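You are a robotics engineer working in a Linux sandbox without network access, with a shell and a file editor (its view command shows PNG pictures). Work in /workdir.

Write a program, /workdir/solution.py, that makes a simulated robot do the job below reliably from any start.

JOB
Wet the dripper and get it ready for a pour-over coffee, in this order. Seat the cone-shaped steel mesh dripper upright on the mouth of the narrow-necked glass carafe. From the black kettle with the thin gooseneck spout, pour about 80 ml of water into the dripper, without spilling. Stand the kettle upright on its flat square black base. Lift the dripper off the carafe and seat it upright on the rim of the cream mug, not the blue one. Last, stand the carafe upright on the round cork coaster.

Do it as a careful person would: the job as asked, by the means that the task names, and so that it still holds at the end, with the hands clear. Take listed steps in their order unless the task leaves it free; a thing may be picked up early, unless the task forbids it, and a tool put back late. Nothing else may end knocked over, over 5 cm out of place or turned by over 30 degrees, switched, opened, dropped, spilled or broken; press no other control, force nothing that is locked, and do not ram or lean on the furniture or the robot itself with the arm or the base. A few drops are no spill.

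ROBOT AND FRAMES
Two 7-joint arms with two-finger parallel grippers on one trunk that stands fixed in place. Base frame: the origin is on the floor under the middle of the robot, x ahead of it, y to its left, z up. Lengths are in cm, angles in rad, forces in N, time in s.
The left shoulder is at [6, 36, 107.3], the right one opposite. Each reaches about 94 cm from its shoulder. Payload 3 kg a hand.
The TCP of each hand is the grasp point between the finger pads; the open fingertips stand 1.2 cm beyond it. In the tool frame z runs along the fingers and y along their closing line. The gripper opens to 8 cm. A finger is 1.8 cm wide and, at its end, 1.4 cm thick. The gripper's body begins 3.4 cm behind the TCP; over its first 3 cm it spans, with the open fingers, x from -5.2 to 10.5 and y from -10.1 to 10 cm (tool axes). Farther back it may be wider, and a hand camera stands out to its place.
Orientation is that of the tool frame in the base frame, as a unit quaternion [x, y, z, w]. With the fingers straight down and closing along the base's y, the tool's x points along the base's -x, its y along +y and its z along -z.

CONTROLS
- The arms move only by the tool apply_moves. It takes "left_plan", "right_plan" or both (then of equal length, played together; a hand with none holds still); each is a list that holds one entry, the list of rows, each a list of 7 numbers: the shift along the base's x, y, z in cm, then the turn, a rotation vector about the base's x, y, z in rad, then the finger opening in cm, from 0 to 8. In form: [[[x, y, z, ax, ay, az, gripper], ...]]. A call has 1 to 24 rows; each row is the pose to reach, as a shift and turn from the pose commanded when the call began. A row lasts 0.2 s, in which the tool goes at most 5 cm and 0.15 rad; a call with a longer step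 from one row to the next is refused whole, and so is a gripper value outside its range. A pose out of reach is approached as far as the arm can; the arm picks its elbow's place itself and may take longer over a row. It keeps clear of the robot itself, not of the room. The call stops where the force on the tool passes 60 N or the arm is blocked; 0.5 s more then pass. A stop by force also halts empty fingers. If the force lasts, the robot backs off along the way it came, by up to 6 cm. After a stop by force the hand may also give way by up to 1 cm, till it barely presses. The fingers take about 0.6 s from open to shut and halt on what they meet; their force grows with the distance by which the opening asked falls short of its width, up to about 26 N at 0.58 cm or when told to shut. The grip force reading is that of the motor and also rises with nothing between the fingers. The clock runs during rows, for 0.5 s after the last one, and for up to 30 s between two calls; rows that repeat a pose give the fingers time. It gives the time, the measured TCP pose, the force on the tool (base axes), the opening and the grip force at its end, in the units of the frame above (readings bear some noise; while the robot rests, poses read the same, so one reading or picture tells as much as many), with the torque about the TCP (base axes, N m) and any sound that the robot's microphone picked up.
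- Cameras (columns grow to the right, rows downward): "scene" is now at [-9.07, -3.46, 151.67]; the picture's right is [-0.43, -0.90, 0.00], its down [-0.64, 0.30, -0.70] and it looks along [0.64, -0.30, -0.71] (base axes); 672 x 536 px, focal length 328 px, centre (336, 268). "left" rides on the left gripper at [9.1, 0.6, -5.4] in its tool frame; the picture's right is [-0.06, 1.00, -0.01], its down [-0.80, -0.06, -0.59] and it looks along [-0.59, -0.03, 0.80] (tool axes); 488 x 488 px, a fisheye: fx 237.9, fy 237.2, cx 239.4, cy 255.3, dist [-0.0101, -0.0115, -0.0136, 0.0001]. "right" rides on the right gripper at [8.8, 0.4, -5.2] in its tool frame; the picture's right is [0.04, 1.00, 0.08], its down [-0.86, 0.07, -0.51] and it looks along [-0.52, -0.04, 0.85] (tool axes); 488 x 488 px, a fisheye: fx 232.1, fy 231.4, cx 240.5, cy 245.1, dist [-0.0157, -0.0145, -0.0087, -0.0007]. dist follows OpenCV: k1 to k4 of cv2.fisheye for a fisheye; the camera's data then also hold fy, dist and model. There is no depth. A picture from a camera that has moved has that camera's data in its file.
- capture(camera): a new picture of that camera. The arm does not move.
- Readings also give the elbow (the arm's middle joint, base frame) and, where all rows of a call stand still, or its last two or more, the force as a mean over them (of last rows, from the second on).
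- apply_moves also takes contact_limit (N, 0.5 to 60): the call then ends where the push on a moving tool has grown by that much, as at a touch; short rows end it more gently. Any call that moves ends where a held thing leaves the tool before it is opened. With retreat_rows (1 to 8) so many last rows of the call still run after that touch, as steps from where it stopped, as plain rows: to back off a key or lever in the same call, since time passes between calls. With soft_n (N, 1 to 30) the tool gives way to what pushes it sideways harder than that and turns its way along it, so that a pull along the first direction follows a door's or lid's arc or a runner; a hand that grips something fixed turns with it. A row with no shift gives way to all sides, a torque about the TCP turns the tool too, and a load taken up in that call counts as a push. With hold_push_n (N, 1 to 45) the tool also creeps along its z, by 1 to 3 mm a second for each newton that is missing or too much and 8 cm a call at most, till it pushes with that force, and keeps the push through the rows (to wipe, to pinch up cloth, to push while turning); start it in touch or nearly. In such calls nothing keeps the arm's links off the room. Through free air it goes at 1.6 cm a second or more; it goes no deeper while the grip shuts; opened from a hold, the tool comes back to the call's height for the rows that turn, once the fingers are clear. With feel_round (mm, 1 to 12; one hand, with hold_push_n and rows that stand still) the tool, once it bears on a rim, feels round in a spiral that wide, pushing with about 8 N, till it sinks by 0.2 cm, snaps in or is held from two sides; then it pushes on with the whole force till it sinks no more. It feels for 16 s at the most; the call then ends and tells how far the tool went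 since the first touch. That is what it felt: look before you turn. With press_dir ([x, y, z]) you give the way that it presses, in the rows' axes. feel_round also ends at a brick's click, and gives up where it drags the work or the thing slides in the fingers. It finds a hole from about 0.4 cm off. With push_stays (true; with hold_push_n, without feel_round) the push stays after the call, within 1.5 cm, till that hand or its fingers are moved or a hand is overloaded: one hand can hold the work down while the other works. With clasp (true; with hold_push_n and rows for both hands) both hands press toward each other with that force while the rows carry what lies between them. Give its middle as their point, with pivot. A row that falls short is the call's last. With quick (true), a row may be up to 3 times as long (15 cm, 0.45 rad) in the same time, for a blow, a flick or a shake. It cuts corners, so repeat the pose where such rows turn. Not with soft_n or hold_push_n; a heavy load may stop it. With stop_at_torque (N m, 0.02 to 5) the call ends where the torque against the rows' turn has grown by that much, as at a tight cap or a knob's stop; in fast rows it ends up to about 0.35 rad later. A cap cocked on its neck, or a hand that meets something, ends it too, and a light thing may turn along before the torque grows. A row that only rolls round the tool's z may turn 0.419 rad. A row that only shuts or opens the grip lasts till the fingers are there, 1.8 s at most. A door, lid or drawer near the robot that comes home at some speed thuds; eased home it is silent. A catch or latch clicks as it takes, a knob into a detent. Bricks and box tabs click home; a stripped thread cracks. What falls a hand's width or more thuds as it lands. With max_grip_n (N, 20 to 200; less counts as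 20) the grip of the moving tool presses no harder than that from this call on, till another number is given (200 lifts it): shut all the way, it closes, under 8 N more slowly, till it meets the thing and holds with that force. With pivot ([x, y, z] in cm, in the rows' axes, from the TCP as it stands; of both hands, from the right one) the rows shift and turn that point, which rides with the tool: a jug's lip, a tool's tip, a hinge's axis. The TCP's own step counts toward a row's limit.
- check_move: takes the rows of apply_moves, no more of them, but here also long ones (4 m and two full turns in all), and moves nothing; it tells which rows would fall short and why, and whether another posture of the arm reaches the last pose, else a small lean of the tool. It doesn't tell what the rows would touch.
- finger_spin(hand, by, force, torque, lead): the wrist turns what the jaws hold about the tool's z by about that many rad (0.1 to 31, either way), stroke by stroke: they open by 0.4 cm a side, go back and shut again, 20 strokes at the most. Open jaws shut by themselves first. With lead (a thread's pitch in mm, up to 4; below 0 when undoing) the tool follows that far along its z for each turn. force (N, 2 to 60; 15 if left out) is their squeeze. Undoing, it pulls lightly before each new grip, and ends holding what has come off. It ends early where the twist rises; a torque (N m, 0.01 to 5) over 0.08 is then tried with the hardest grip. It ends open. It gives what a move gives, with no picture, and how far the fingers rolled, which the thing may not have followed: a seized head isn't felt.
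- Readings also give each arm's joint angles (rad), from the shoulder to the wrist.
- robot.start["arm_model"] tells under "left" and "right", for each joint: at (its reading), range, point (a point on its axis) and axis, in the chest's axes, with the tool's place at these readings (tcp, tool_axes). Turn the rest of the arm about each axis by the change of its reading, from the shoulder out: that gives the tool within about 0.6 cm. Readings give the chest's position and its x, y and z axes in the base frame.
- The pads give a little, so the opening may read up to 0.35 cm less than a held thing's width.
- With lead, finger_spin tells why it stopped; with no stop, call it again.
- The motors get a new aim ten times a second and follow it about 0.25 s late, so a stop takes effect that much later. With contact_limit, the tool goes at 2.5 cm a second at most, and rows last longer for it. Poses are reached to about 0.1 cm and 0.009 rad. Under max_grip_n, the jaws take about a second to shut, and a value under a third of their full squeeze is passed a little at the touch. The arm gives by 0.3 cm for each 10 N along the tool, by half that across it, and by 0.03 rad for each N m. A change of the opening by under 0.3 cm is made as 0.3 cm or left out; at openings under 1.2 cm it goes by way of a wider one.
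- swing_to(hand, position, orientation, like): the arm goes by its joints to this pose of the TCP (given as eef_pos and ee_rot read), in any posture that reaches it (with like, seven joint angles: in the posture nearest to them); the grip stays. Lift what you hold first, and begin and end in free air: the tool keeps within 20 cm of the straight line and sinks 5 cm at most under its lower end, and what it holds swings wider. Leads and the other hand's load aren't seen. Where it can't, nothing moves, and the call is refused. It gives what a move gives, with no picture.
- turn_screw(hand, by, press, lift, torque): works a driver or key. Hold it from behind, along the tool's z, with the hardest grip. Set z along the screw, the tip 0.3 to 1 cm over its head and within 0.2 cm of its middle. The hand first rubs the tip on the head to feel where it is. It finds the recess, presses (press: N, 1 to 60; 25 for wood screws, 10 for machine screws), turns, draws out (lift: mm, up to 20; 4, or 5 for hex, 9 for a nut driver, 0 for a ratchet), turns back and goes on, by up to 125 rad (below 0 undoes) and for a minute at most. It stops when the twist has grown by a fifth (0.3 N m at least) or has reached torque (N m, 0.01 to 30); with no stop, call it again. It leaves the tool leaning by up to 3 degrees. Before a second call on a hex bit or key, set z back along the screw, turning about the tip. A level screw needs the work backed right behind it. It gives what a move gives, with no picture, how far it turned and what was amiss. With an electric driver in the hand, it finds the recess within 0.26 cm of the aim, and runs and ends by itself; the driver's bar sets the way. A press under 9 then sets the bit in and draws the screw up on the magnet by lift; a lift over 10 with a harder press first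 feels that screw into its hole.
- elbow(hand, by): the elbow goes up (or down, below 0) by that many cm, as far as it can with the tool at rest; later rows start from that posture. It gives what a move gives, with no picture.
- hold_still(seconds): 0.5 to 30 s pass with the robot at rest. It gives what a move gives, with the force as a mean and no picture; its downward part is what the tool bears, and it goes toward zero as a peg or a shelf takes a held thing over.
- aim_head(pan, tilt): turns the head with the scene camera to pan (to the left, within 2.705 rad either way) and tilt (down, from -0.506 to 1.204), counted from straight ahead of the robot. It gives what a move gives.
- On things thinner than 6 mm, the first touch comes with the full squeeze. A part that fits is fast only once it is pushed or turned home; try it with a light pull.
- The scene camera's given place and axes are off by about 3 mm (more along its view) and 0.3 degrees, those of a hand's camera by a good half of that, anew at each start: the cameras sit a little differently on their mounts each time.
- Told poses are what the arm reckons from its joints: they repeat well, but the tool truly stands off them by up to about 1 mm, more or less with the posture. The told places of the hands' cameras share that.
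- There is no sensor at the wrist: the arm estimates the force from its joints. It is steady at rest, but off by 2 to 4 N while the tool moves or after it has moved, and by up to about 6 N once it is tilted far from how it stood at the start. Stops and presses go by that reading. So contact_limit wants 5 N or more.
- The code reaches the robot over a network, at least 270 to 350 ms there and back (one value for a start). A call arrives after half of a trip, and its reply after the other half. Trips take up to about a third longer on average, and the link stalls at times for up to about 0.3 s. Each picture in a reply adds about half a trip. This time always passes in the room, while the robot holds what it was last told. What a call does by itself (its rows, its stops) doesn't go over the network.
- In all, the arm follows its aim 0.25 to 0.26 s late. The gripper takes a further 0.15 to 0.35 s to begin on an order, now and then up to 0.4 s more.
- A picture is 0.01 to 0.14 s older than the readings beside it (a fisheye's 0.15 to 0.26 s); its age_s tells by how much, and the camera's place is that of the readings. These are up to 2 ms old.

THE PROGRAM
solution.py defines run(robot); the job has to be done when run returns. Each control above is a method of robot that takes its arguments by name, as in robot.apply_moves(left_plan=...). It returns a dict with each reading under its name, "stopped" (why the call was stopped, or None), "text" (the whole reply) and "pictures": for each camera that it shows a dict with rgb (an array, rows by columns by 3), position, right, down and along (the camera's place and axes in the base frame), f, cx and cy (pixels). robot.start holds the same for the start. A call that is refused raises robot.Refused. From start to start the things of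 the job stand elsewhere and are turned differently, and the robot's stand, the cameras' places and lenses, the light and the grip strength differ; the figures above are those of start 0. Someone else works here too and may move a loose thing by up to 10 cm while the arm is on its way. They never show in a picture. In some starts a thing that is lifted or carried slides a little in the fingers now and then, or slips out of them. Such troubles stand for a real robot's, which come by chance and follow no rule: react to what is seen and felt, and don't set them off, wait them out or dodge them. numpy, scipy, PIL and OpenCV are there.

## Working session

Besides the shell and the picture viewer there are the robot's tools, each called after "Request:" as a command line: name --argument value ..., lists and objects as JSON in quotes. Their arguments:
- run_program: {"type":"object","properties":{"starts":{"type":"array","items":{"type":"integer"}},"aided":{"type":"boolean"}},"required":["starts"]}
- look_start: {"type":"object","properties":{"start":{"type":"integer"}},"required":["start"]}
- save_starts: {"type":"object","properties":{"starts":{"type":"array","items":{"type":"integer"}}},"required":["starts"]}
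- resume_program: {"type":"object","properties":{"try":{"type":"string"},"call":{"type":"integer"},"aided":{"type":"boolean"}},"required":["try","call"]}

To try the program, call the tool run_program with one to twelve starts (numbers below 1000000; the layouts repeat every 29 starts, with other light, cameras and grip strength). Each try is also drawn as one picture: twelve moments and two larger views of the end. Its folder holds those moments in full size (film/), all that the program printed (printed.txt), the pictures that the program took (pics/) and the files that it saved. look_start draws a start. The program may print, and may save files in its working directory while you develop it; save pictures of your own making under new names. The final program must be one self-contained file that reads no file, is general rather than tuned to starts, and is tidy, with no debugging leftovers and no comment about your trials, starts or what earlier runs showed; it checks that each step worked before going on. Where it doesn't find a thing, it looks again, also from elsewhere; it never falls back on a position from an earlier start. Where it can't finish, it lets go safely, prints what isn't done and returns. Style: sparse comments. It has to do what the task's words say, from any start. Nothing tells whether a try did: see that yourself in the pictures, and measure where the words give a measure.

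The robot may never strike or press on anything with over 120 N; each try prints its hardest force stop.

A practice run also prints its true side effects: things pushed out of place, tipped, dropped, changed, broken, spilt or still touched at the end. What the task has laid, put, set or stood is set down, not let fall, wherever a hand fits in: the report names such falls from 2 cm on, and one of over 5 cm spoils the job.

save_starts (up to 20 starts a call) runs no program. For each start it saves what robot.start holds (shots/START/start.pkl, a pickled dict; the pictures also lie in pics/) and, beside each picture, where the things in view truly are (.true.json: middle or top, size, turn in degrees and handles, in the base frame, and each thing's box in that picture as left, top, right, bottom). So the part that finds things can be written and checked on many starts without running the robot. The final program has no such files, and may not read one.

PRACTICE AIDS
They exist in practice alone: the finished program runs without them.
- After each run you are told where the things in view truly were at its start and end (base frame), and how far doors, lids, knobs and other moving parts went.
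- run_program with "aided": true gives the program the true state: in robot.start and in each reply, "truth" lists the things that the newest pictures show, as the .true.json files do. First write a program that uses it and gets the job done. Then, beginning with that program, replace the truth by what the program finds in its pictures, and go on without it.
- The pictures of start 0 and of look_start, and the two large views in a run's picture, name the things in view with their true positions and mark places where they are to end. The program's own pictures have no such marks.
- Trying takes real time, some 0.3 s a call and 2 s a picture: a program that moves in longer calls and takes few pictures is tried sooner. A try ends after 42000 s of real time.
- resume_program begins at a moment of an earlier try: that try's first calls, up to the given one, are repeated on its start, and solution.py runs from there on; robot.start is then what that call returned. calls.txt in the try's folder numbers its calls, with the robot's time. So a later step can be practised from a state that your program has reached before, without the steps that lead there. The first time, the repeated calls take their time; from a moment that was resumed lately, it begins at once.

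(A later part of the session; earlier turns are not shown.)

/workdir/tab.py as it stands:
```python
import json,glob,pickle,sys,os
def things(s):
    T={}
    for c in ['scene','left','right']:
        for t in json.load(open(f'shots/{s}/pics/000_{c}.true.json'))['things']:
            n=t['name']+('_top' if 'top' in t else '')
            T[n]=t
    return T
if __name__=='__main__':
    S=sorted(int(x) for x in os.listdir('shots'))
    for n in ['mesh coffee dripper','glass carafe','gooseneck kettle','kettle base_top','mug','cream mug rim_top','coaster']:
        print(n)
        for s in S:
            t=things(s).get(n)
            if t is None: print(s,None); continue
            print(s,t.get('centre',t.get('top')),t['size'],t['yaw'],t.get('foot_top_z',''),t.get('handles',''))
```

```bash
cd /workdir; python3 - <<'E'
from tab import *
import numpy as np
from PIL import Image
for s in range(29):
    T=things(s); d=pickle.load(open(f'shots/{s}/start.pkl','rb'))
    print(s,T.get('coaster_top',{}).get('top'),'lever',T.get('press lever',{}).get('handles'),T.get('press lever',{}).get('pivot'),d['left_eef_pos'],d['right_eef_pos'],d['head pan, tilt'],d['chest position'],d['pictures']['scene']['f'])
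print(set(k for s in range(29) for k in things(s)))
for k in range(2):
    W=Image.new('RGB',(672*3,400*3))
    for i in range(9):
        s=[1,4,8,10,15,23,25,26,27,2,3,5,6,9,20,24,28,16][k*9+i]
        W.paste(Image.open(f'shots/{s}/pics/000_scene.png').crop((0,60,672,460)),((i%3)*672,(i//3)*400))
    W.save(f'pics/m{k}.png')
E
```

```text
0 [43.2, -25.3, 78.1] lever [[68.7, -17.8, 101.2]] [77.9, 2.3, 103.7] [48.41, -3.56, 119.28] [34.57, -38.3, 115.43] [-0.44, 0.789] [-0.02, 0.03, 107.3] 327.5
1 [46.3, -17.9, 75.0] lever [[69.7, -9.1, 97.2]] [79.3, 9.8, 99.6] [48.5, -1.4, 113.85] [39.6, -41.77, 115.92] [-0.063, 0.716] [-0.02, -0.0, 107.31] 317.8
2 [38.1, -7.9, 73.3] lever [[62.1, -11.3, 95.2]] [70.4, 8.0, 97.6] [48.45, 2.19, 107.61] [48.35, -47.71, 108.63] [-0.398, 0.904] [0.0, 0.01, 107.3] 270.8
3 [34.8, -19.9, 77.1] lever [[57.1, -13.7, 100.0]] [65.3, 6.5, 102.4] [48.41, -3.11, 112.47] [43.46, -51.83, 114.14] [-0.25, 0.775] [-0.0, -0.01, 107.31] 261.6
4 [32.9, -30.6, 74.8] lever [[57.6, -30.3, 97.3]] [69.8, -12.6, 99.7] [40.59, -6.13, 109.26] [34.27, -49.22, 114.59] [-0.452, 0.728] [0.0, -0.01, 107.3] 259.3
5 [38.9, -29.1, 73.4] lever [[63.3, -21.2, 95.5]] [71.9, -2.0, 97.8] [53.02, -2.25, 111.97] [40.33, -49.23, 114.79] [-0.332, 0.901] [0.0, -0.0, 107.3] 302.5
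6 [42.6, -27.1, 75.7] lever [[65.9, -20.8, 98.2]] [76.5, -2.1, 100.6] [47.74, -8.95, 114.35] [37.63, -45.77, 113.03] [-0.358, 0.934] [-0.01, -0.01, 107.3] 287.7
7 [41.6, -17.8, 74.7] lever [[64.7, -15.4, 96.7]] [73.4, 3.8, 99.1] [33.47, 2.98, 113.9] [39.53, -33.01, 111.35] [-0.127, 0.916] [-0.01, 0.0, 107.31] 314.3
8 [36.0, -28.6, 73.6] lever [[59.3, -24.3, 95.7]] [70.1, -6.1, 98.1] [56.37, -2.83, 111.9] [39.9, -53.61, 115.21] [-0.344, 0.848] [0.01, 0.01, 107.3] 322.8
9 [43.5, -26.5, 73.4] lever [[66.1, -19.8, 95.5]] [74.8, -0.6, 97.8] [51.57, 0.97, 110.36] [41.97, -54.57, 115.2] [-0.291, 0.777] [0.02, -0.0, 107.3] 333.3
10 [31.7, -18.2, 76.2] lever [[54.8, -14.1, 99.1]] [65.5, 5.0, 101.5] [54.73, 0.63, 118.14] [32.93, -41.17, 111.39] [-0.408, 0.834] [0.01, 0.02, 107.31] 316.7
11 [40.5, -21.0, 73.6] lever [[63.7, -16.5, 95.6]] [72.8, 2.4, 97.9] [48.54, -0.26, 116.98] [39.91, -47.77, 109.69] [-0.12, 0.733] [-0.0, -0.0, 107.31] 287.0
12 [36.8, -15.2, 73.9] lever [[60.4, -12.0, 96.0]] [68.9, 7.3, 98.3] [56.65, -1.72, 109.65] [52.88, -45.72, 117.3] [-0.564, 0.901] [0.01, 0.01, 107.28] 267.7
13 [35.4, -26.7, 77.8] lever [[60.5, -19.4, 100.7]] [73.3, -1.7, 103.1] [48.04, -6.88, 118.98] [33.66, -41.95, 118.14] [-0.368, 0.74] [-0.01, 0.0, 107.31] 333.8
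14 [40.8, -21.7, 78.1] lever [[67.4, -13.6, 101.3]] [71.7, 8.1, 103.7] [48.47, -1.77, 119.55] [41.06, -52.35, 118.67] [-0.426, 0.766] [-0.0, 0.0, 107.29] 268.1
15 [36.3, -32.5, 73.9] lever [[58.4, -29.1, 95.7]] [70.3, -12.0, 98.1] [59.6, -3.93, 110.45] [40.34, -48.22, 117.86] [-0.513, 0.925] [-0.01, 0.01, 107.31] 300.3
16 [40.4, -18.7, 75.4] lever [[64.5, -26.3, 97.9]] [75.1, -7.6, 100.3] [47.64, -9.02, 115.74] [34.54, -44.05, 112.69] [-0.332, 0.794] [-0.02, 0.02, 107.3] 310.3
17 [41.7, -19.5, 75.8] lever [[65.3, -17.6, 98.3]] [73.3, 2.3, 100.7] [56.2, 1.03, 114.12] [32.62, -42.45, 115.76] [-0.276, 0.853] [-0.0, 0.0, 107.29] 306.6
18 [37.0, -21.3, 77.5] lever [[61.5, -20.9, 100.4]] [72.2, -1.9, 102.8] [47.68, -8.61, 118.17] [30.98, -46.35, 122.06] [-0.33, 0.714] [0.01, -0.0, 107.3] 253.5
19 [44.2, -21.4, 73.6] lever [[67.1, -23.5, 95.5]] [76.7, -4.9, 97.9] [33.48, -3.11, 114.8] [41.03, -44.07, 115.82] [-0.201, 0.761] [0.01, 0.0, 107.3] 254.3
20 [37.6, -29.8, 77.9] lever [[63.9, -28.6, 100.8]] [76.2, -10.4, 103.3] [54.0, -3.63, 119.47] [37.35, -40.0, 118.12] [-0.281, 0.716] [-0.01, 0.01, 107.31] 261.9
21 [40.2, -25.5, 72.8] lever [[63.5, -15.6, 94.7]] [71.0, 3.9, 97.1] [40.57, -6.16, 108.81] [42.77, -47.43, 106.47] [-0.11, 0.726] [0.01, 0.0, 107.3] 271.8
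22 [36.8, -23.7, 74.7] lever [[59.9, -19.1, 97.2]] [70.8, -0.6, 99.6] [51.57, -2.93, 118.85] [38.95, -45.47, 115.2] [-0.417, 0.86] [-0.0, 0.0, 107.29] 340.8
23 [37.2, -12.9, 77.8] lever [[62.3, -18.6, 100.7]] [71.8, 1.1, 103.1] [56.52, 2.59, 115.23] [39.73, -39.33, 114.94] [-0.319, 0.906] [-0.02, -0.01, 107.31] 323.0
24 [45.7, -17.3, 77.0] lever [[61.9, -24.0, 100.0]] [79.8, -11.3, 102.4] [48.48, -2.13, 120.5] [42.8, -47.69, 122.06] [-0.342, 0.951] [-0.0, -0.03, 107.3] 265.8
25 [41.3, -34.5, 75.0] lever [[66.6, -27.6, 97.5]] [79.5, -10.3, 99.9] [55.33, -8.89, 112.96] [32.37, -42.38, 113.37] [-0.26, 0.799] [-0.0, 0.0, 107.3] 305.7
26 [37.3, -21.3, 74.3] lever [[60.6, -15.0, 96.3]] [69.6, 3.9, 98.6] [33.4, -3.66, 116.11] [43.78, -51.37, 109.6] [-0.375, 0.85] [0.01, 0.01, 107.31] 271.2
27 [37.4, -21.9, 75.2] lever [[62.1, -21.7, 97.7]] [73.1, -3.2, 100.1] [59.95, -4.07, 111.23] [43.41, -46.32, 114.92] [-0.405, 0.794] [-0.0, -0.01, 107.3] 255.9
28 [40.5, -31.2, 73.1] lever [[63.9, -26.4, 95.0]] [74.2, -8.2, 97.3] [47.72, -9.0, 111.03] [32.91, -41.9, 108.0] [-0.471, 0.726] [0.0, 0.0, 107.28] 269.9
{'brew cylinder', 'mill crank', 'cream mug rim_top', 'jar lid', 'mesh coffee dripper', 'kettle lid', 'press piston', 'kettle base_top', 'press lever', 'coffee tamper', 'tamping mat', 'glass carafe', 'coffee leveller', 'cut glass bowl', 'rubber cup pad', 'long spoon', 'coaster_top', 'lever espresso press', 'coaster', 'carafe mouth_top', 'cream pot lid', 'gooseneck kettle', 'plastic beaker', 'used tissue', 'filter basket', 'mug'}
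```

View /workdir/pics/m0.png

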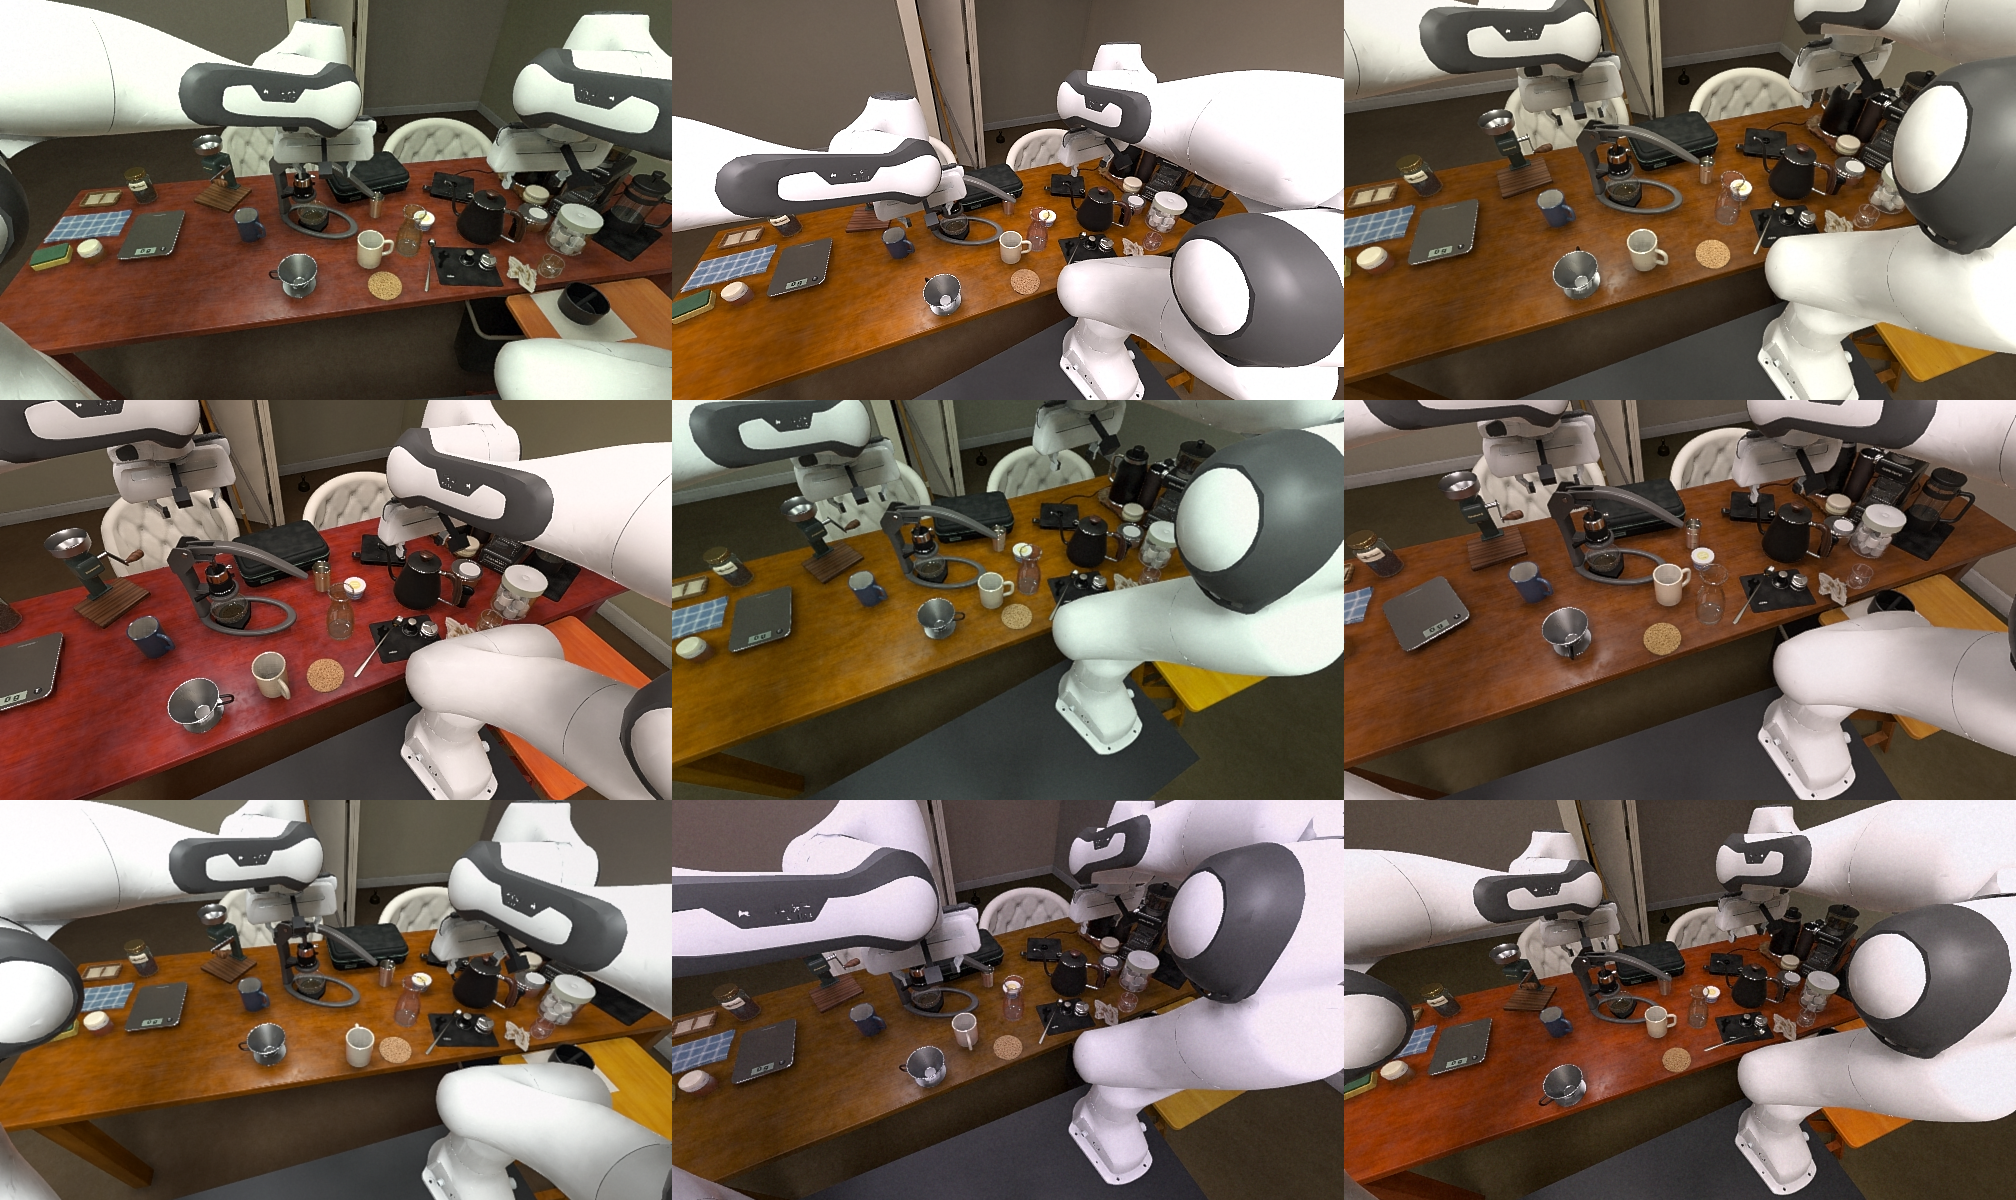

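```bash
cd /workdir; cat > lib0.py <<'E'
import numpy as np, cv2, pickle
from scipy.spatial.transform import Rotation as Rot
Z=np.array([0,0,1.])
def unit(v):
    v=np.asarray(v,float); return v/np.linalg.norm(v)
def hd(a): return np.array([np.cos(a),np.sin(a),0.])
def tool(yaw,pitch,roll=0):
    "fingers point along heading yaw, pitch below level; pitch 90 deg & yaw 0 = start pose (camera toward robot / below)"
    z=hd(yaw)*np.cos(pitch)-Z*np.sin(pitch); y=hd(yaw+np.pi/2); x=np.cross(y,z)
    return Rot.from_matrix(np.c_[x,y,z])*Rot.from_rotvec([0,0,roll])
rad=np.radians
class Bot:
    def __init__(s,robot):
        s.r=robot; s.last=robot.start; s.log=[]
        s.p={h:np.array(s.last[h+'_eef_pos']) for h in('left','right')}
        s.R={h:Rot.from_quat(s.last[h+'_ee_rot']) for h in('left','right')}
        s.g={h:(8. if s.last[h+'_gripper_width']>7 else 0.) for h in('left','right')}
    def sync(s,h):
        s.p[h]=np.array(s.last[h+'_eef_pos']); s.R[h]=Rot.from_quat(s.last[h+'_ee_rot'])
    def path(s,h,poses,g=None,**kw):
        if g is not None: s.g[h]=g
        for i in range(0,len(poses),24):
            ch=poses[i:i+24]
            rows=[[*map(float,p-s.p[h]),*map(float,(R*s.R[h].inv()).as_rotvec()),float(s.g[h])] for p,R in ch]
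            s.last=s.r.apply_moves(**{h+'_plan':[rows]},**kw)
            s.p[h],s.R[h]=ch[-1]
            if s.last['stopped']:
                print('STOP',s.last['stopped']); s.sync(h); return s.last
        e=np.linalg.norm(s.p[h]-s.last[h+'_eef_pos']); a=(s.R[h]*Rot.from_quat(s.last[h+'_ee_rot']).inv()).magnitude()
        if e>1 or a>0.1: print('short',h,e,a,s.last['text']); s.sync(h)
        return s.last
    def move(s,h,p=None,R=None,g=None,v=4.,w=0.13,n=1,**kw):
        p=s.p[h] if p is None else np.asarray(p,float); R=s.R[h] if R is None else R
        rv=(R*s.R[h].inv()).as_rotvec()
        n=int(max(n,np.ceil(np.linalg.norm(p-s.p[h])/v),np.ceil(np.linalg.norm(rv)/w)))
        return s.path(h,[(s.p[h]+(p-s.p[h])*k/n,Rot.from_rotvec(rv*k/n)*s.R[h]) for k in range(1,n+1)],g,**kw)
    def swing(s,h,p,R,like=None):
        kw={} if like is None else dict(like=[float(x) for x in like])
        s.last=s.r.swing_to(hand=h,position=[float(x) for x in p],orientation=[float(x) for x in R.as_quat()],**kw)
        s.p[h]=np.asarray(p,float); s.R[h]=R
        return s.last
    def cap(s,c,tag=''):
        r=s.r.capture(camera=c); p=dict(r['pictures'][c]); p['tag']=tag; p['cam']=c; p['truth']=r.get('truth'); p['read']={k:v for k,v in r.items() if k not in('pictures','truth')}
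        s.log.append(p); return p
    def save(s): pickle.dump(s.log,open('log.pkl','wb'))
def T(r):
    return {t['name']+('_top' if 'top' in t else ''):t for t in r['truth']}
E
cat > body.py <<'E'
def run(robot):
    b=Bot(robot); t=T(robot.start)
    print(t.keys())
    d=np.array(t['mesh coffee dripper']['centre']); k=np.array(t['gooseneck kettle']['centre']); c=np.array(t['glass carafe']['centre'])
    kh=np.array(t['gooseneck kettle']['handles'][0]); ky=rad(t['gooseneck kettle']['yaw'])+np.pi
    r=b.move('left',d+[0,0,12]); print(r['text']); print(r.keys(), r['pictures'].keys())
    p=b.cap('left'); print(p['read'])
    b.move('left',d+[-12,0,16],tool(0,rad(60))); b.cap('left')
    b.move('left',d+[-12,0,12],tool(0,rad(40))); b.cap('left')
    b.move('left',[30,30,115],tool(0,rad(90)))
    b.move('right',k+[-5,0,25],tool(0,rad(90))); b.cap('right')
    b.move('right',k+[-10,10,22],tool(ky-np.pi/2,rad(70))); b.cap('right')
    b.move('right',k+[-18,8,18],tool(ky-np.pi/2,rad(45))); b.cap('right')
    b.move('right',kh+[0,0,22],tool(ky,rad(90))); b.cap('right')
    b.move('right',kh+[0,0,12],tool(ky,rad(90))); b.cap('right')
    b.move('right',k+[10,0,27],tool(0,rad(80))); b.cap('right')
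    b.move('right',c+[-15,0,25],tool(0,rad(80))); b.cap('right')
    b.move('right',c+[-15,0,12],tool(0,rad(45))); b.cap('right')
    b.move('right',[30,-60,125],tool(0,rad(90)))
    b.cap('scene')
    b.save()
E
cat lib0.py body.py > solution.py
```

```text
(no output)
```

Request:
run_program --starts '[0]' --aided true

```text
start 0: the program ran to its end; ended at 41 s after 25 calls; force stops 0; side effects: none; picture: runs/003_start0/film.png
truly, at the start (base frame, cm): mesh coffee dripper middle [47.4, 3.0, 81.1], turned -109.0 degrees; carafe mouth top [57.2, -35.2, 95.0], turned -82.0 degrees; gooseneck kettle middle [64.9, -61.0, 84.8], turned -139.0 degrees; kettle base top [87.9, -62.9, 80.0], turned -88.0 degrees; cream mug rim top [53.7, -21.4, 87.2], turned 1.0 degrees; glass carafe middle [57.2, -35.2, 86.2], turned -82.0 degrees; coaster top [43.2, -25.3, 78.1], turned -94.0 degrees; press lever middle [72.6, -9.2, 102.8], turned to -0.0 degrees (shut 0.0, open 110.0); press piston middle [75.7, -2.4, 95.1], slid to -0.0 (shut -0.1, open 8.9); brew cylinder middle [75.6, -2.8, 93.7], turned -114.0 degrees; filter basket middle [74.7, -0.3, 89.4], turned 117.0 degrees; coaster middle [43.2, -25.3, 77.8], turned -94.0 degrees; coffee tamper middle [50.0, -53.5, 80.1], turned -88.0 degrees; mug middle [54.4, -23.2, 82.3], turned -69.0 degrees; tamping mat middle [48.4, -52.0, 77.6], turned -98.0 degrees; long spoon middle [48.4, -46.1, 78.1], turned -48.0 degrees
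truly, at the end (base frame, cm): mesh coffee dripper middle [47.4, 3.0, 81.1], turned -109.0 degrees; carafe mouth top [57.2, -35.2, 95.0], turned -82.0 degrees; gooseneck kettle middle [64.9, -61.0, 84.8], turned -139.0 degrees; kettle base top [87.9, -62.9, 80.0], turned -88.0 degrees; cream mug rim top [53.7, -21.4, 87.2], turned 1.0 degrees; glass carafe middle [57.2, -35.2, 86.2], turned -82.0 degrees; coaster top [43.2, -25.3, 78.1], turned -94.0 degrees; coffee tamper middle [50.0, -53.5, 80.1], turned -88.0 degrees; tamping mat middle [48.4, -52.0, 77.6], turned -98.0 degrees; long spoon middle [48.4, -46.1, 78.1], turned -48.0 degrees; coffee leveller middle [47.2, -58.2, 79.6], turned -88.0 degrees; coaster middle [43.2, -25.3, 77.8], turned -94.0 degrees; mug middle [54.4, -23.2, 82.3], turned -69.0 degrees; kettle lid middle [63.8, -61.9, 93.4], turned -139.0 degrees; cream pot lid middle [66.4, -42.1, 81.4], turned -120.0 degrees; cream pot middle [66.4, -42.1, 79.5], turned -120.0 degrees
truly, parts that move: press lever turns from 0 (shut) to 110 (open) degrees: -0 at the start, -0 to -0 on the way, -0 at the end; press piston slides from -1 (shut) to 89 (open) mm: -0 at the start, -0 to -0 on the way, -0 at the end; temperature dial turns from 0 (shut) to 240 (open) degrees: 180 at the start, 180 to 180 on the way, 180 at the end; kettle switch turns from 0 (shut) to 14 (open) degrees: 0 at the start, 0 to 0 on the way, 0 at the end; grinder knob turns from 0 (shut) to 60 (open) degrees: 0 at the start, 0 to 0 on the way, 0 at the end; zip slider slides from 0 (shut) to 239 (open) mm: 0 at the start, 0 to 0 on the way, 0 at the end
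am mug rim_top', 'glass carafe', 'coaster_top', 'press lever', 'press piston', 'brew cylinder', 'filter basket', 'coaster', 'coffee tamper', 'mug', 'tamping mat', 'long spoon'])
t: 2.1
left_eef_pos: [47.4, 2.99, 93.11]
left_ee_rot: [0.0, 1.0, -0.001, 0.0]
left_wrist_force: [3.2, -1.8, 1.1]
left_torque: [0.17, 0.22, 0.02]
left_gripper_width: 7.99
left_grip_force: 0.1
left_joint angles: [0.607, 0.145, 0.066, 2.281, -0.014, 0.714, 0.682]
left_elbow: [16.1, 28.3, 137.42]
right_eef_pos: [34.55, -38.31, 115.44]
right_ee_rot: [0.001, 1.0, -0.001, 0.0]
right_wrist_force: [0.2, 0.9, 0.6]
right_torque: [-0.09, -0.1, -0.17]
right_gripper_width: 7.99
right_grip_force: 0.1
right_joint angles: [-0.017, -0.89, -0.045, 2.608, -0.037, 1.424, -0.038]
right_elbow: [-13.4, -35.97, 133.6]
left joints allow a turn about the tool's z of: [4.363, -1.396]
chest position: [-0.04, 0.03, 107.3]
chest axes: [[1.0, 0.0, 0.0001], [0.0, 1.0, 0.0], [-0.0001, 0.0, 1.0]]
head pan, tilt: [-0.44, 0.789]
dict_keys(['stopped', 'text', 't', 'left_eef_pos', 'left_ee_rot', 'left_wrist_force', 'left_torque', 'left_gripper_width', 'left_grip_force', 'left_joint angles', 'left_elbow', 'right_eef_pos', 'right_ee_rot', 'right_wrist_force', 'right_torque', 'right_gripper_width', 'right_grip_force', 'right_joint angles', 'right_elbow', "left joints allow a turn about the tool's z of", 'chest position', 'chest axes', 'head pan, tilt', 'truth', 'pictures']) dict_keys([])
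{'stopped': None, 'text': 'taken', 'taken': ''}
short right 28.90865960227142 0.5903859592081675 t: 39.9
left_eef_pos: [29.98, 30.06, 115.01]
left_ee_rot: [-0.002, 1.0, -0.001, 0.0]
left_wrist_force: [0.2, -1.1, -0.5]
left_torque: [0.08, -0.14, 0.07]
left_gripper_width: 7.99
left_grip_force: 0.1
left_joint angles: [0.361, -1.042, -0.08, 2.686, -0.068, 1.496, 0.328]
left_elbow: [-15.4, 44.8, 130.29]
right_eef_pos: [39.16, -41.47, 104.79]
right_ee_rot: [0.0, 0.957, -0.001, 0.291]
right_wrist_force: [-1.8, 2.0, -1.1]
right_torque: [-0.35, -0.06, -0.47]
right_gripper_width: 7.99
right_grip_force: 0.2
right_joint angles: [-0.716, -0.518, 0.201, 2.669, -2.4, -0.571, 2.073]
right_elbow: [0.6, -29.1, 138.78]
right hand out of reach, approached as far as the arm can: row 3 (row 3: joint 6, 7 at its end (1 is at the shoulder); short by 2.0 cm and 0.035 rad)
right joints allow a turn about the tool's z of: [0.0, -6.109]
chest position: [-0.02, 0.03, 107.3]
chest axes: [[1.0, 0.0, 0.0], [0.0, 1.0, 0.0], [0.0, 0.0, 1.0]]
head pan, tilt: [-0.44, 0.789]
```

```bash
cd /workdir; ls -R runs/003_start0 | head -60; cat runs/003_start0/calls.txt | cut -c1-200; cat > mont.py <<'E'
import sys,glob
from PIL import Image,ImageDraw
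def mont(files,out,cols=3,scale=1.,crop=None):
    ims=[Image.open(f).convert('RGB') if isinstance(f,str) else Image.fromarray(f) for f in files]
    if crop: ims=[i.crop(crop) for i in ims]
    ims=[i.resize((int(i.width*scale),int(i.height*scale)),Image.LANCZOS) for i in ims]
    w=max(i.width for i in ims);h=max(i.height for i in ims)
    W=Image.new('RGB',(w*min(cols,len(ims)),h*((len(ims)+cols-1)//cols)))
    for k,i in enumerate(ims):
        if isinstance(files[k],str): ImageDraw.Draw(i).text((2,2),files[k][-40:],fill=(0,255,0))
        W.paste(i,((k%cols)*w,(k//cols)*h))
    W.save(out)
if __name__=='__main__':
    mont(sys.argv[3:],'pics/m.png',int(sys.argv[1]),float(sys.argv[2]))
E
python3 mont.py 3 1.35 $(ls runs/003_start0/pics/*.png | grep -v 000_ | head -9)
```

```text
runs/003_start0:
calls.txt
film
film.png
log.pkl
pics
printed.txt
solution.py

runs/003_start0/film:
00_0s.png
01_8s.png
02_8s.png
03_14s.png
04_19s.png
05_25s.png
06_25s.png
07_33s.png
08_40s.png
09_40s.png
10_40s.png
11_41s.png

runs/003_start0/pics:
000_left.json
000_left.png
000_right.json
000_right.png
000_scene.json
000_scene.png
002_left.json
002_left.png
004_left.json
004_left.png
007_left.json
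007_left.png
011_right.json
011_right.png
013_right.json
013_right.png
016_right.json
016_right.png
018_right.json
018_right.png
021_right.json
021_right.png
023_right.json
023_right.png
026_right.json
026_right.png
028_right.json
028_right.png
031_scene.json
031_scene.png
1 2.1 s apply_moves
2 2.5 s capture
3 4.5 s apply_moves
4 4.9 s capture
5 7.9 s apply_moves
6 8.3 s capture
7 11.1 s apply_moves
8 13.8 s apply_moves
9 14.1 s capture
10 16.8 s apply_moves
11 17.1 s capture
12 19.0 s apply_moves
13 19.4 s capture
14 23.2 s apply_moves
15 23.5 s capture
16 25.3 s apply_moves
17 25.7 s capture
18 28.9 s apply_moves
19 29.2 s capture
20 33.2 s apply_moves
21 33.6 s capture
22 36.1 s apply_moves
23 36.5 s capture
24 39.9 s apply_moves
25 40.3 s capture
```

View /workdir/pics/m.png

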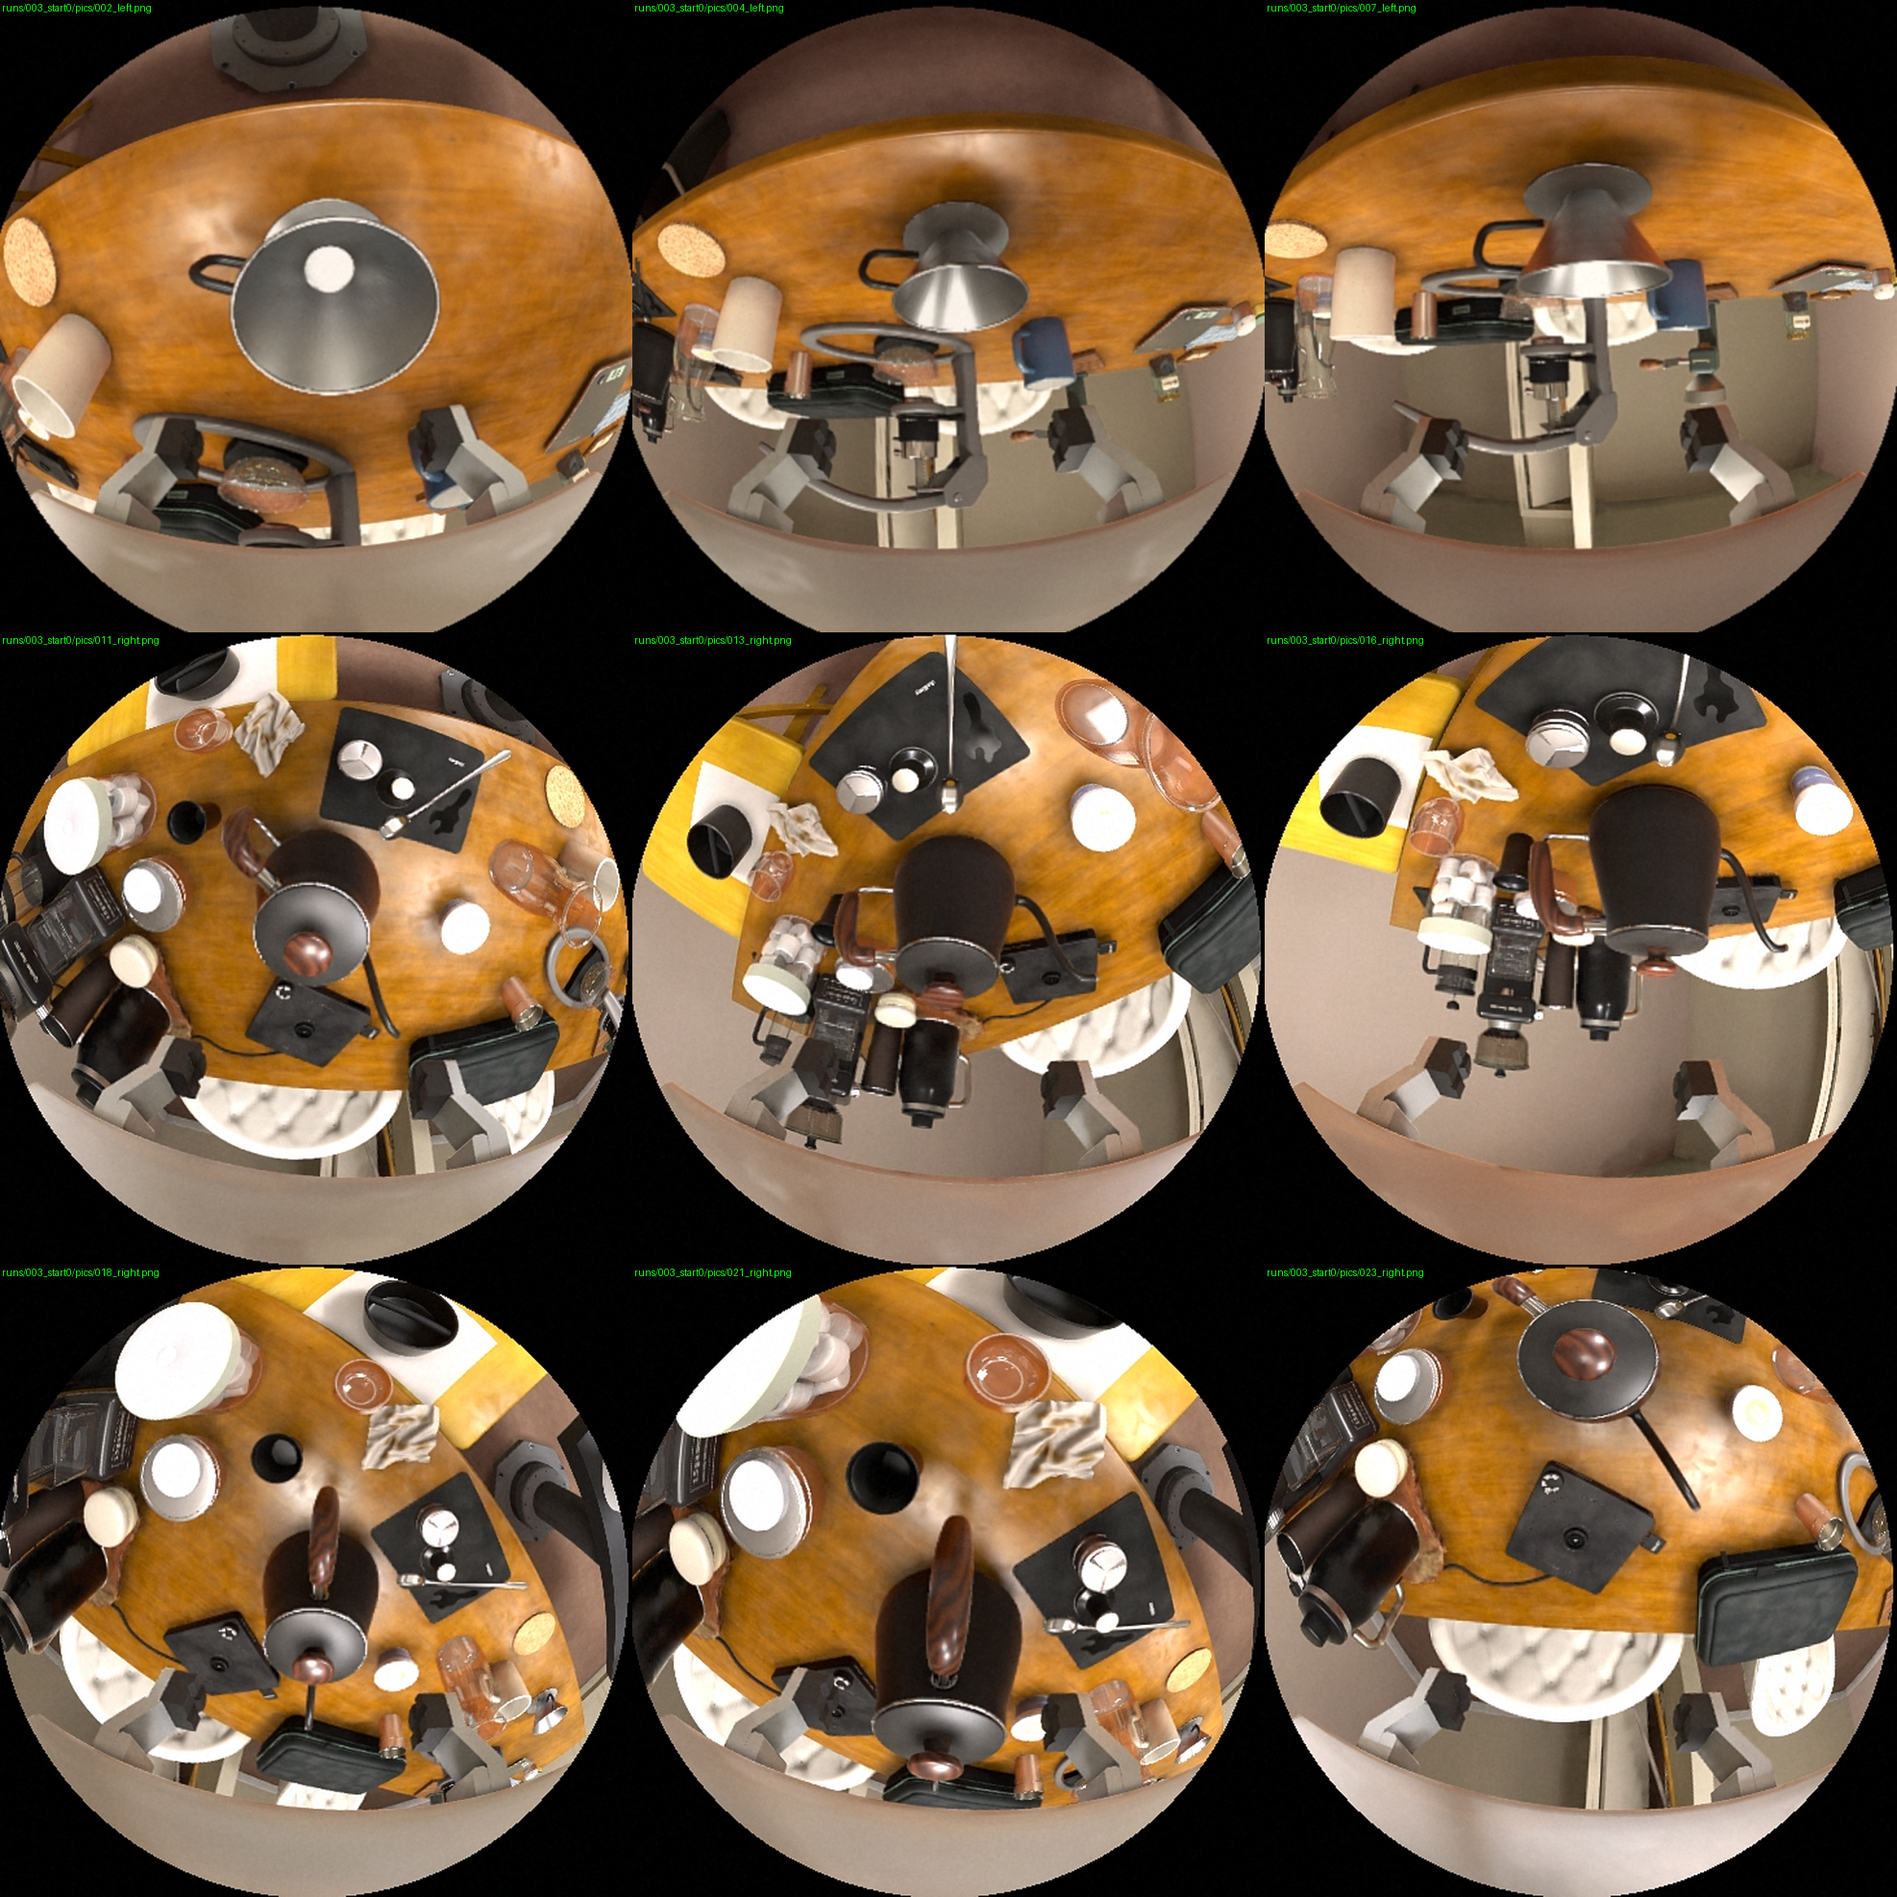

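```bash
cd /workdir; cat > cam.py <<'E'
import numpy as np, cv2, json, pickle
from PIL import Image
from lib0 import *
def load(f):
    f=f[:-4] if f.endswith('.png') else f
    p=json.load(open(f+'.json')); p['rgb']=np.array(Image.open(f+'.png').convert('RGB'))
    for k in('position','right','down','along'): p[k]=np.array(p[k])
    return p
def project(p,X):
    q=(np.asarray(X,float)-p['position'])@np.array([p['right'],p['down'],p['along']]).T
    if p.get('model')=='fisheye':
        r=np.hypot(q[...,0],q[...,1])+1e-9; th=np.arctan2(r,q[...,2]); k=p['dist']; t=np.minimum(th,1.25); t2=t*t
        s=th*(1+t2*(k[0]+t2*(k[1]+t2*(k[2]+t2*k[3]))))/r
    else: s=1/np.maximum(q[...,2],1e-3)
    return np.stack([p['cx']+p['f']*s*q[...,0],p['cy']+p.get('fy',p['f'])*s*q[...,1]],-1)
def ray(p,uv):
    uv=np.asarray(uv,float); x=(uv[...,0]-p['cx'])/p['f']; y=(uv[...,1]-p['cy'])/p.get('fy',p['f'])
    if p.get('model')=='fisheye':
        r=np.hypot(x,y)+1e-9; th=r.copy(); k=p['dist']
        for _ in range(10):
            t2=th*th; th=r/(1+t2*(k[0]+t2*(k[1]+t2*(k[2]+t2*k[3]))))
        d=np.stack([x/r*np.sin(th),y/r*np.sin(th),np.cos(th)],-1)
    else:
        d=np.stack([x,y,np.ones_like(x)],-1); d/=np.linalg.norm(d,axis=-1,keepdims=True)
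    return d@np.array([p['right'],p['down'],p['along']])
def plane(p,o,u,v,ur,vr,ppc=20,grid=True,gain=1):
    a=np.arange(ur[0],ur[1],1/ppc); b=np.arange(vr[1],vr[0],-1/ppc)
    X=np.asarray(o)+a[None,:,None]*np.asarray(u)+b[:,None,None]*np.asarray(v)
    m=project(p,X).astype(np.float32); im=cv2.remap(p['rgb'],m[...,0],m[...,1],cv2.INTER_CUBIC)
    if gain!=1: im=(255*(im/255.)**(1/gain)).astype(np.uint8)
    if grid:
        for x in range(int(np.ceil(ur[0])),int(ur[1])+1):
            for y in range(int(np.ceil(vr[0])),int(vr[1])+1):
                cv2.circle(im,(int(round((x-ur[0])*ppc)),int(round((vr[1]-y)*ppc))),2 if x%5==0 and y%5==0 else 1 if ppc>25 else 0,(0,255,0) if x and y else (0,255,255),-1)
            if x%2==0: cv2.putText(im,str(x),(int((x-ur[0])*ppc)-6,12),0,.4,(0,255,0))
        for y in range(int(np.ceil(vr[0])),int(vr[1])+1):
            if y%2==0: cv2.putText(im,str(y),(0,int((vr[1]-y)*ppc)+4),0,.4,(0,255,0))
    return im
def side(p,o,ur,vr,**k):
    d=np.asarray(o)-p['position']; u=unit([d[1],-d[0],0]); return plane(p,o,u,Z,ur,vr,**k)
E
python3 - <<'E'
from cam import *
from mont import mont
D='runs/003_start0/pics/'
a=plane(load(D+'016_right'),[63.8,-61.9,77.4],hd(rad(41)),Z,(-17,19),(-3,19),28,gain=1.5)
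b=np.hstack([side(load(D+'007_left'),[48.0,4.7,77.4],(-8,11),(-3,19),ppc=28),side(load(D+'028_right'),[57.2,-35.2,77.4],(-8,8),(-3,19),ppc=28)])
mont([a,b],'pics/m.png',1)
print(load(D+'016_right')['position'],load(D+'007_left')['position'],load(D+'028_right')['position'])
L=pickle.load(open('runs/003_start0/log.pkl','rb'))
S={}
for p in L:
    for t in p['truth'] or []: S[t['name']+str('top' in t)]=t
for k,t in S.items(): print({a:b for a,b in t.items() if a not in('box','tilt')})
E
```

```text
[ 40.78 -45.17 100.27] [25.39  3.54 89.71] [ 32.37 -34.68  95.64]
{'name': 'mesh coffee dripper', 'centre': [47.4, 3.0, 81.1], 'size': [14.6, 11.0, 7.4], 'yaw': -109.0, 'foot_top_z': [77.4, 84.8], 'handles': [[45.2, -3.4, 82.1]]}
{'name': 'carafe mouth', 'top': [57.2, -35.2, 95.0], 'size': [0.8, 0.8], 'yaw': -82.0}
{'name': 'gooseneck kettle', 'centre': [64.9, -61.0, 84.8], 'size': [30.7, 15.3, 14.7], 'yaw': -139.0, 'foot_top_z': [77.4, 92.2], 'handles': [[54.6, -69.8, 86.2]]}
{'name': 'kettle base', 'top': [87.9, -62.9, 80.0], 'size': [2.1, 2.1], 'yaw': -88.0}
{'name': 'cream mug rim', 'top': [53.7, -21.4, 87.2], 'size': [1.2, 1.2], 'yaw': 1.0}
{'name': 'glass carafe', 'centre': [57.2, -35.2, 86.2], 'size': [8.4, 8.2, 17.6], 'yaw': -82.0, 'foot_top_z': [77.4, 95.0]}
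{'name': 'coaster', 'top': [43.2, -25.3, 78.1], 'size': [8.2, 8.2], 'yaw': -94.0}
{'name': 'mug', 'centre': [54.4, -23.2, 82.3], 'size': [12.1, 8.0, 9.8], 'yaw': -69.0, 'foot_top_z': [77.4, 87.2], 'handles': [[56.3, -28.1, 83.0]]}
{'name': 'filter basket', 'centre': [74.7, -0.3, 89.4], 'size': [12.3, 7.4, 4.6], 'yaw': 117.0, 'foot_top_z': [87.1, 91.7], 'handles': [[72.9, 3.1, 90.9]]}
{'name': 'brew cylinder', 'centre': [75.6, -2.8, 93.7], 'size': [7.6, 6.5, 6.6], 'yaw': -114.0, 'foot_top_z': [90.4, 97.0]}
{'name': 'press piston', 'centre': [75.7, -2.4, 95.1], 'moves': 'slides', 'axis': [0.0, 0.0, 1.0], 'now': -0.0, 'shut_open': [-0.1, 8.9]}
{'name': 'press lever', 'centre': [72.6, -9.2, 102.8], 'handles': [[68.7, -17.8, 101.2]], 'moves': 'turns', 'axis': [-0.91, 0.42, 0.0], 'pivot': [77.9, 2.3, 103.7], 'now': -0.0, 'shut_open': [0.0, 110.0]}
{'name': 'cut glass bowl', 'centre': [74.1, -4.1, 81.4], 'size': [11.1, 10.9, 4.6], 'yaw': -88.0, 'foot_top_z': [79.2, 83.7]}
{'name': 'lever espresso press', 'centre': [73.8, -6.8, 91.6], 'size': [31.5, 16.2, 28.2], 'yaw': -115.0, 'foot_top_z': [77.4, 105.7]}
{'name': 'rubber cup pad', 'centre': [74.7, -4.8, 78.3], 'size': [10.6, 11.7, 1.7], 'yaw': -116.0, 'foot_top_z': [77.4, 79.2]}
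{'name': 'coaster', 'centre': [43.2, -25.3, 77.8], 'size': [10.3, 10.3, 0.6], 'yaw': -94.0, 'foot_top_z': [77.4, 78.1]}
{'name': 'coffee tamper', 'centre': [50.0, -53.5, 80.1], 'size': [4.8, 4.8, 4.7], 'yaw': -88.0, 'foot_top_z': [77.7, 82.5]}
{'name': 'kettle lid', 'centre': [63.8, -61.9, 93.4], 'size': [10.0, 10.0, 4.2], 'yaw': -139.0, 'foot_top_z': [91.3, 95.5]}
{'name': 'coffee leveller', 'centre': [47.2, -58.2, 79.6], 'size': [4.8, 4.8, 3.6], 'yaw': -88.0, 'foot_top_z': [77.7, 81.4]}
{'name': 'plastic beaker', 'centre': [54.4, -76.9, 80.9], 'size': [5.2, 5.1, 6.9], 'yaw': -55.0, 'foot_top_z': [77.4, 84.3]}
{'name': 'long spoon', 'centre': [48.4, -46.1, 78.1], 'size': [23.7, 2.8, 1.2], 'yaw': -48.0, 'foot_top_z': [77.4, 78.8]}
{'name': 'cream pot lid', 'centre': [66.4, -42.1, 81.4], 'size': [7.5, 7.5, 1.0], 'yaw': -120.0, 'foot_top_z': [80.9, 81.9]}
{'name': 'temperature dial', 'centre': [79.2, -66.1, 80.7], 'handles': [[79.2, -66.1, 80.8]], 'moves': 'turns', 'axis': [0.0, 0.0, -1.0], 'pivot': [79.2, -66.1, 80.1], 'now': 180.0, 'shut_open': [0.0, 240.0]}
{'name': 'tamping mat', 'centre': [48.4, -52.0, 77.6], 'size': [19.1, 15.4, 0.3], 'yaw': -98.0, 'foot_top_z': [77.4, 77.7]}
{'name': 'white cup lid', 'centre': [63.0, -85.0, 83.1], 'size': [6.3, 6.3, 1.1], 'yaw': -77.0, 'foot_top_z': [82.5, 83.6]}
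{'name': 'cream pot', 'centre': [66.4, -42.1, 79.5], 'size': [6.6, 6.6, 4.1], 'yaw': -120.0, 'foot_top_z': [77.4, 81.5]}
{'name': 'used tissue', 'centre': [43.4, -68.3, 78.3], 'corners': [[50.3, -68.5, 77.8], [43.1, -63.3, 78.3], [36.6, -67.8, 77.5], [43.5, -72.9, 78.8]], 'top_z': 79.7, 'own_corners': [[50.3, -68.5, 77.8], [43.1, -63.3, 78.3], [36.6, -67.8, 77.5], [43.5, -72.9, 78.8]], 'lies_open': 0.7}
{'name': 'espresso glass', 'centre': [42.9, -76.2, 80.3], 'size': [6.3, 6.2, 5.8], 'yaw': -88.0, 'foot_top_z': [77.4, 83.2]}
{'name': 'jar lid', 'centre': [51.9, -90.4, 89.5], 'size': [11.9, 11.8, 2.5], 'yaw': -95.0, 'foot_top_z': [88.3, 90.8]}
{'name': 'tin lid', 'centre': [64.4, -84.7, 81.9], 'size': [10.7, 10.7, 1.1], 'yaw': -77.0, 'foot_top_z': [81.4, 82.5]}
{'name': 'marshmallow jar', 'centre': [51.9, -90.4, 83.9], 'size': [11.5, 11.4, 13.0], 'yaw': -95.0, 'foot_top_z': [77.4, 90.4]}
{'name': 'kettle base', 'centre': [87.9, -62.9, 79.1], 'size': [16.7, 16.5, 3.4], 'yaw': -115.0, 'foot_top_z': [77.4, 80.8]}
{'name': 'kettle switch', 'centre': [88.1, -51.7, 79.5], 'handles': [[88.3, -51.2, 79.9]], 'moves': 'turns', 'axis': [-0.9, 0.43, 0.0], 'pivot': [86.4, -55.3, 79.5], 'now': 0.0, 'shut_open': [0.0, 14.0]}
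{'name': 'jug stopper', 'centre': [87.4, -93.6, 101.9], 'size': [8.9, 8.9, 4.6], 'yaw': 17.0, 'foot_top_z': [99.6, 104.2]}
{'name': 'zip slider', 'centre': [88.4, -40.8, 82.1], 'handles': [[87.9, -41.0, 81.2]], 'moves': 'slides', 'axis': [-0.29, 0.96, 0.0], 'now': 0.0, 'shut_open': [0.0, 23.9]}
{'name': 'grinder knob', 'centre': [73.4, -97.5, 99.1], 'handles': [[73.5, -97.4, 99.1]], 'moves': 'turns', 'axis': [-0.9, -0.43, 0.0], 'pivot': [72.7, -97.8, 99.1], 'now': 0.0, 'shut_open': [0.0, 60.0]}
```

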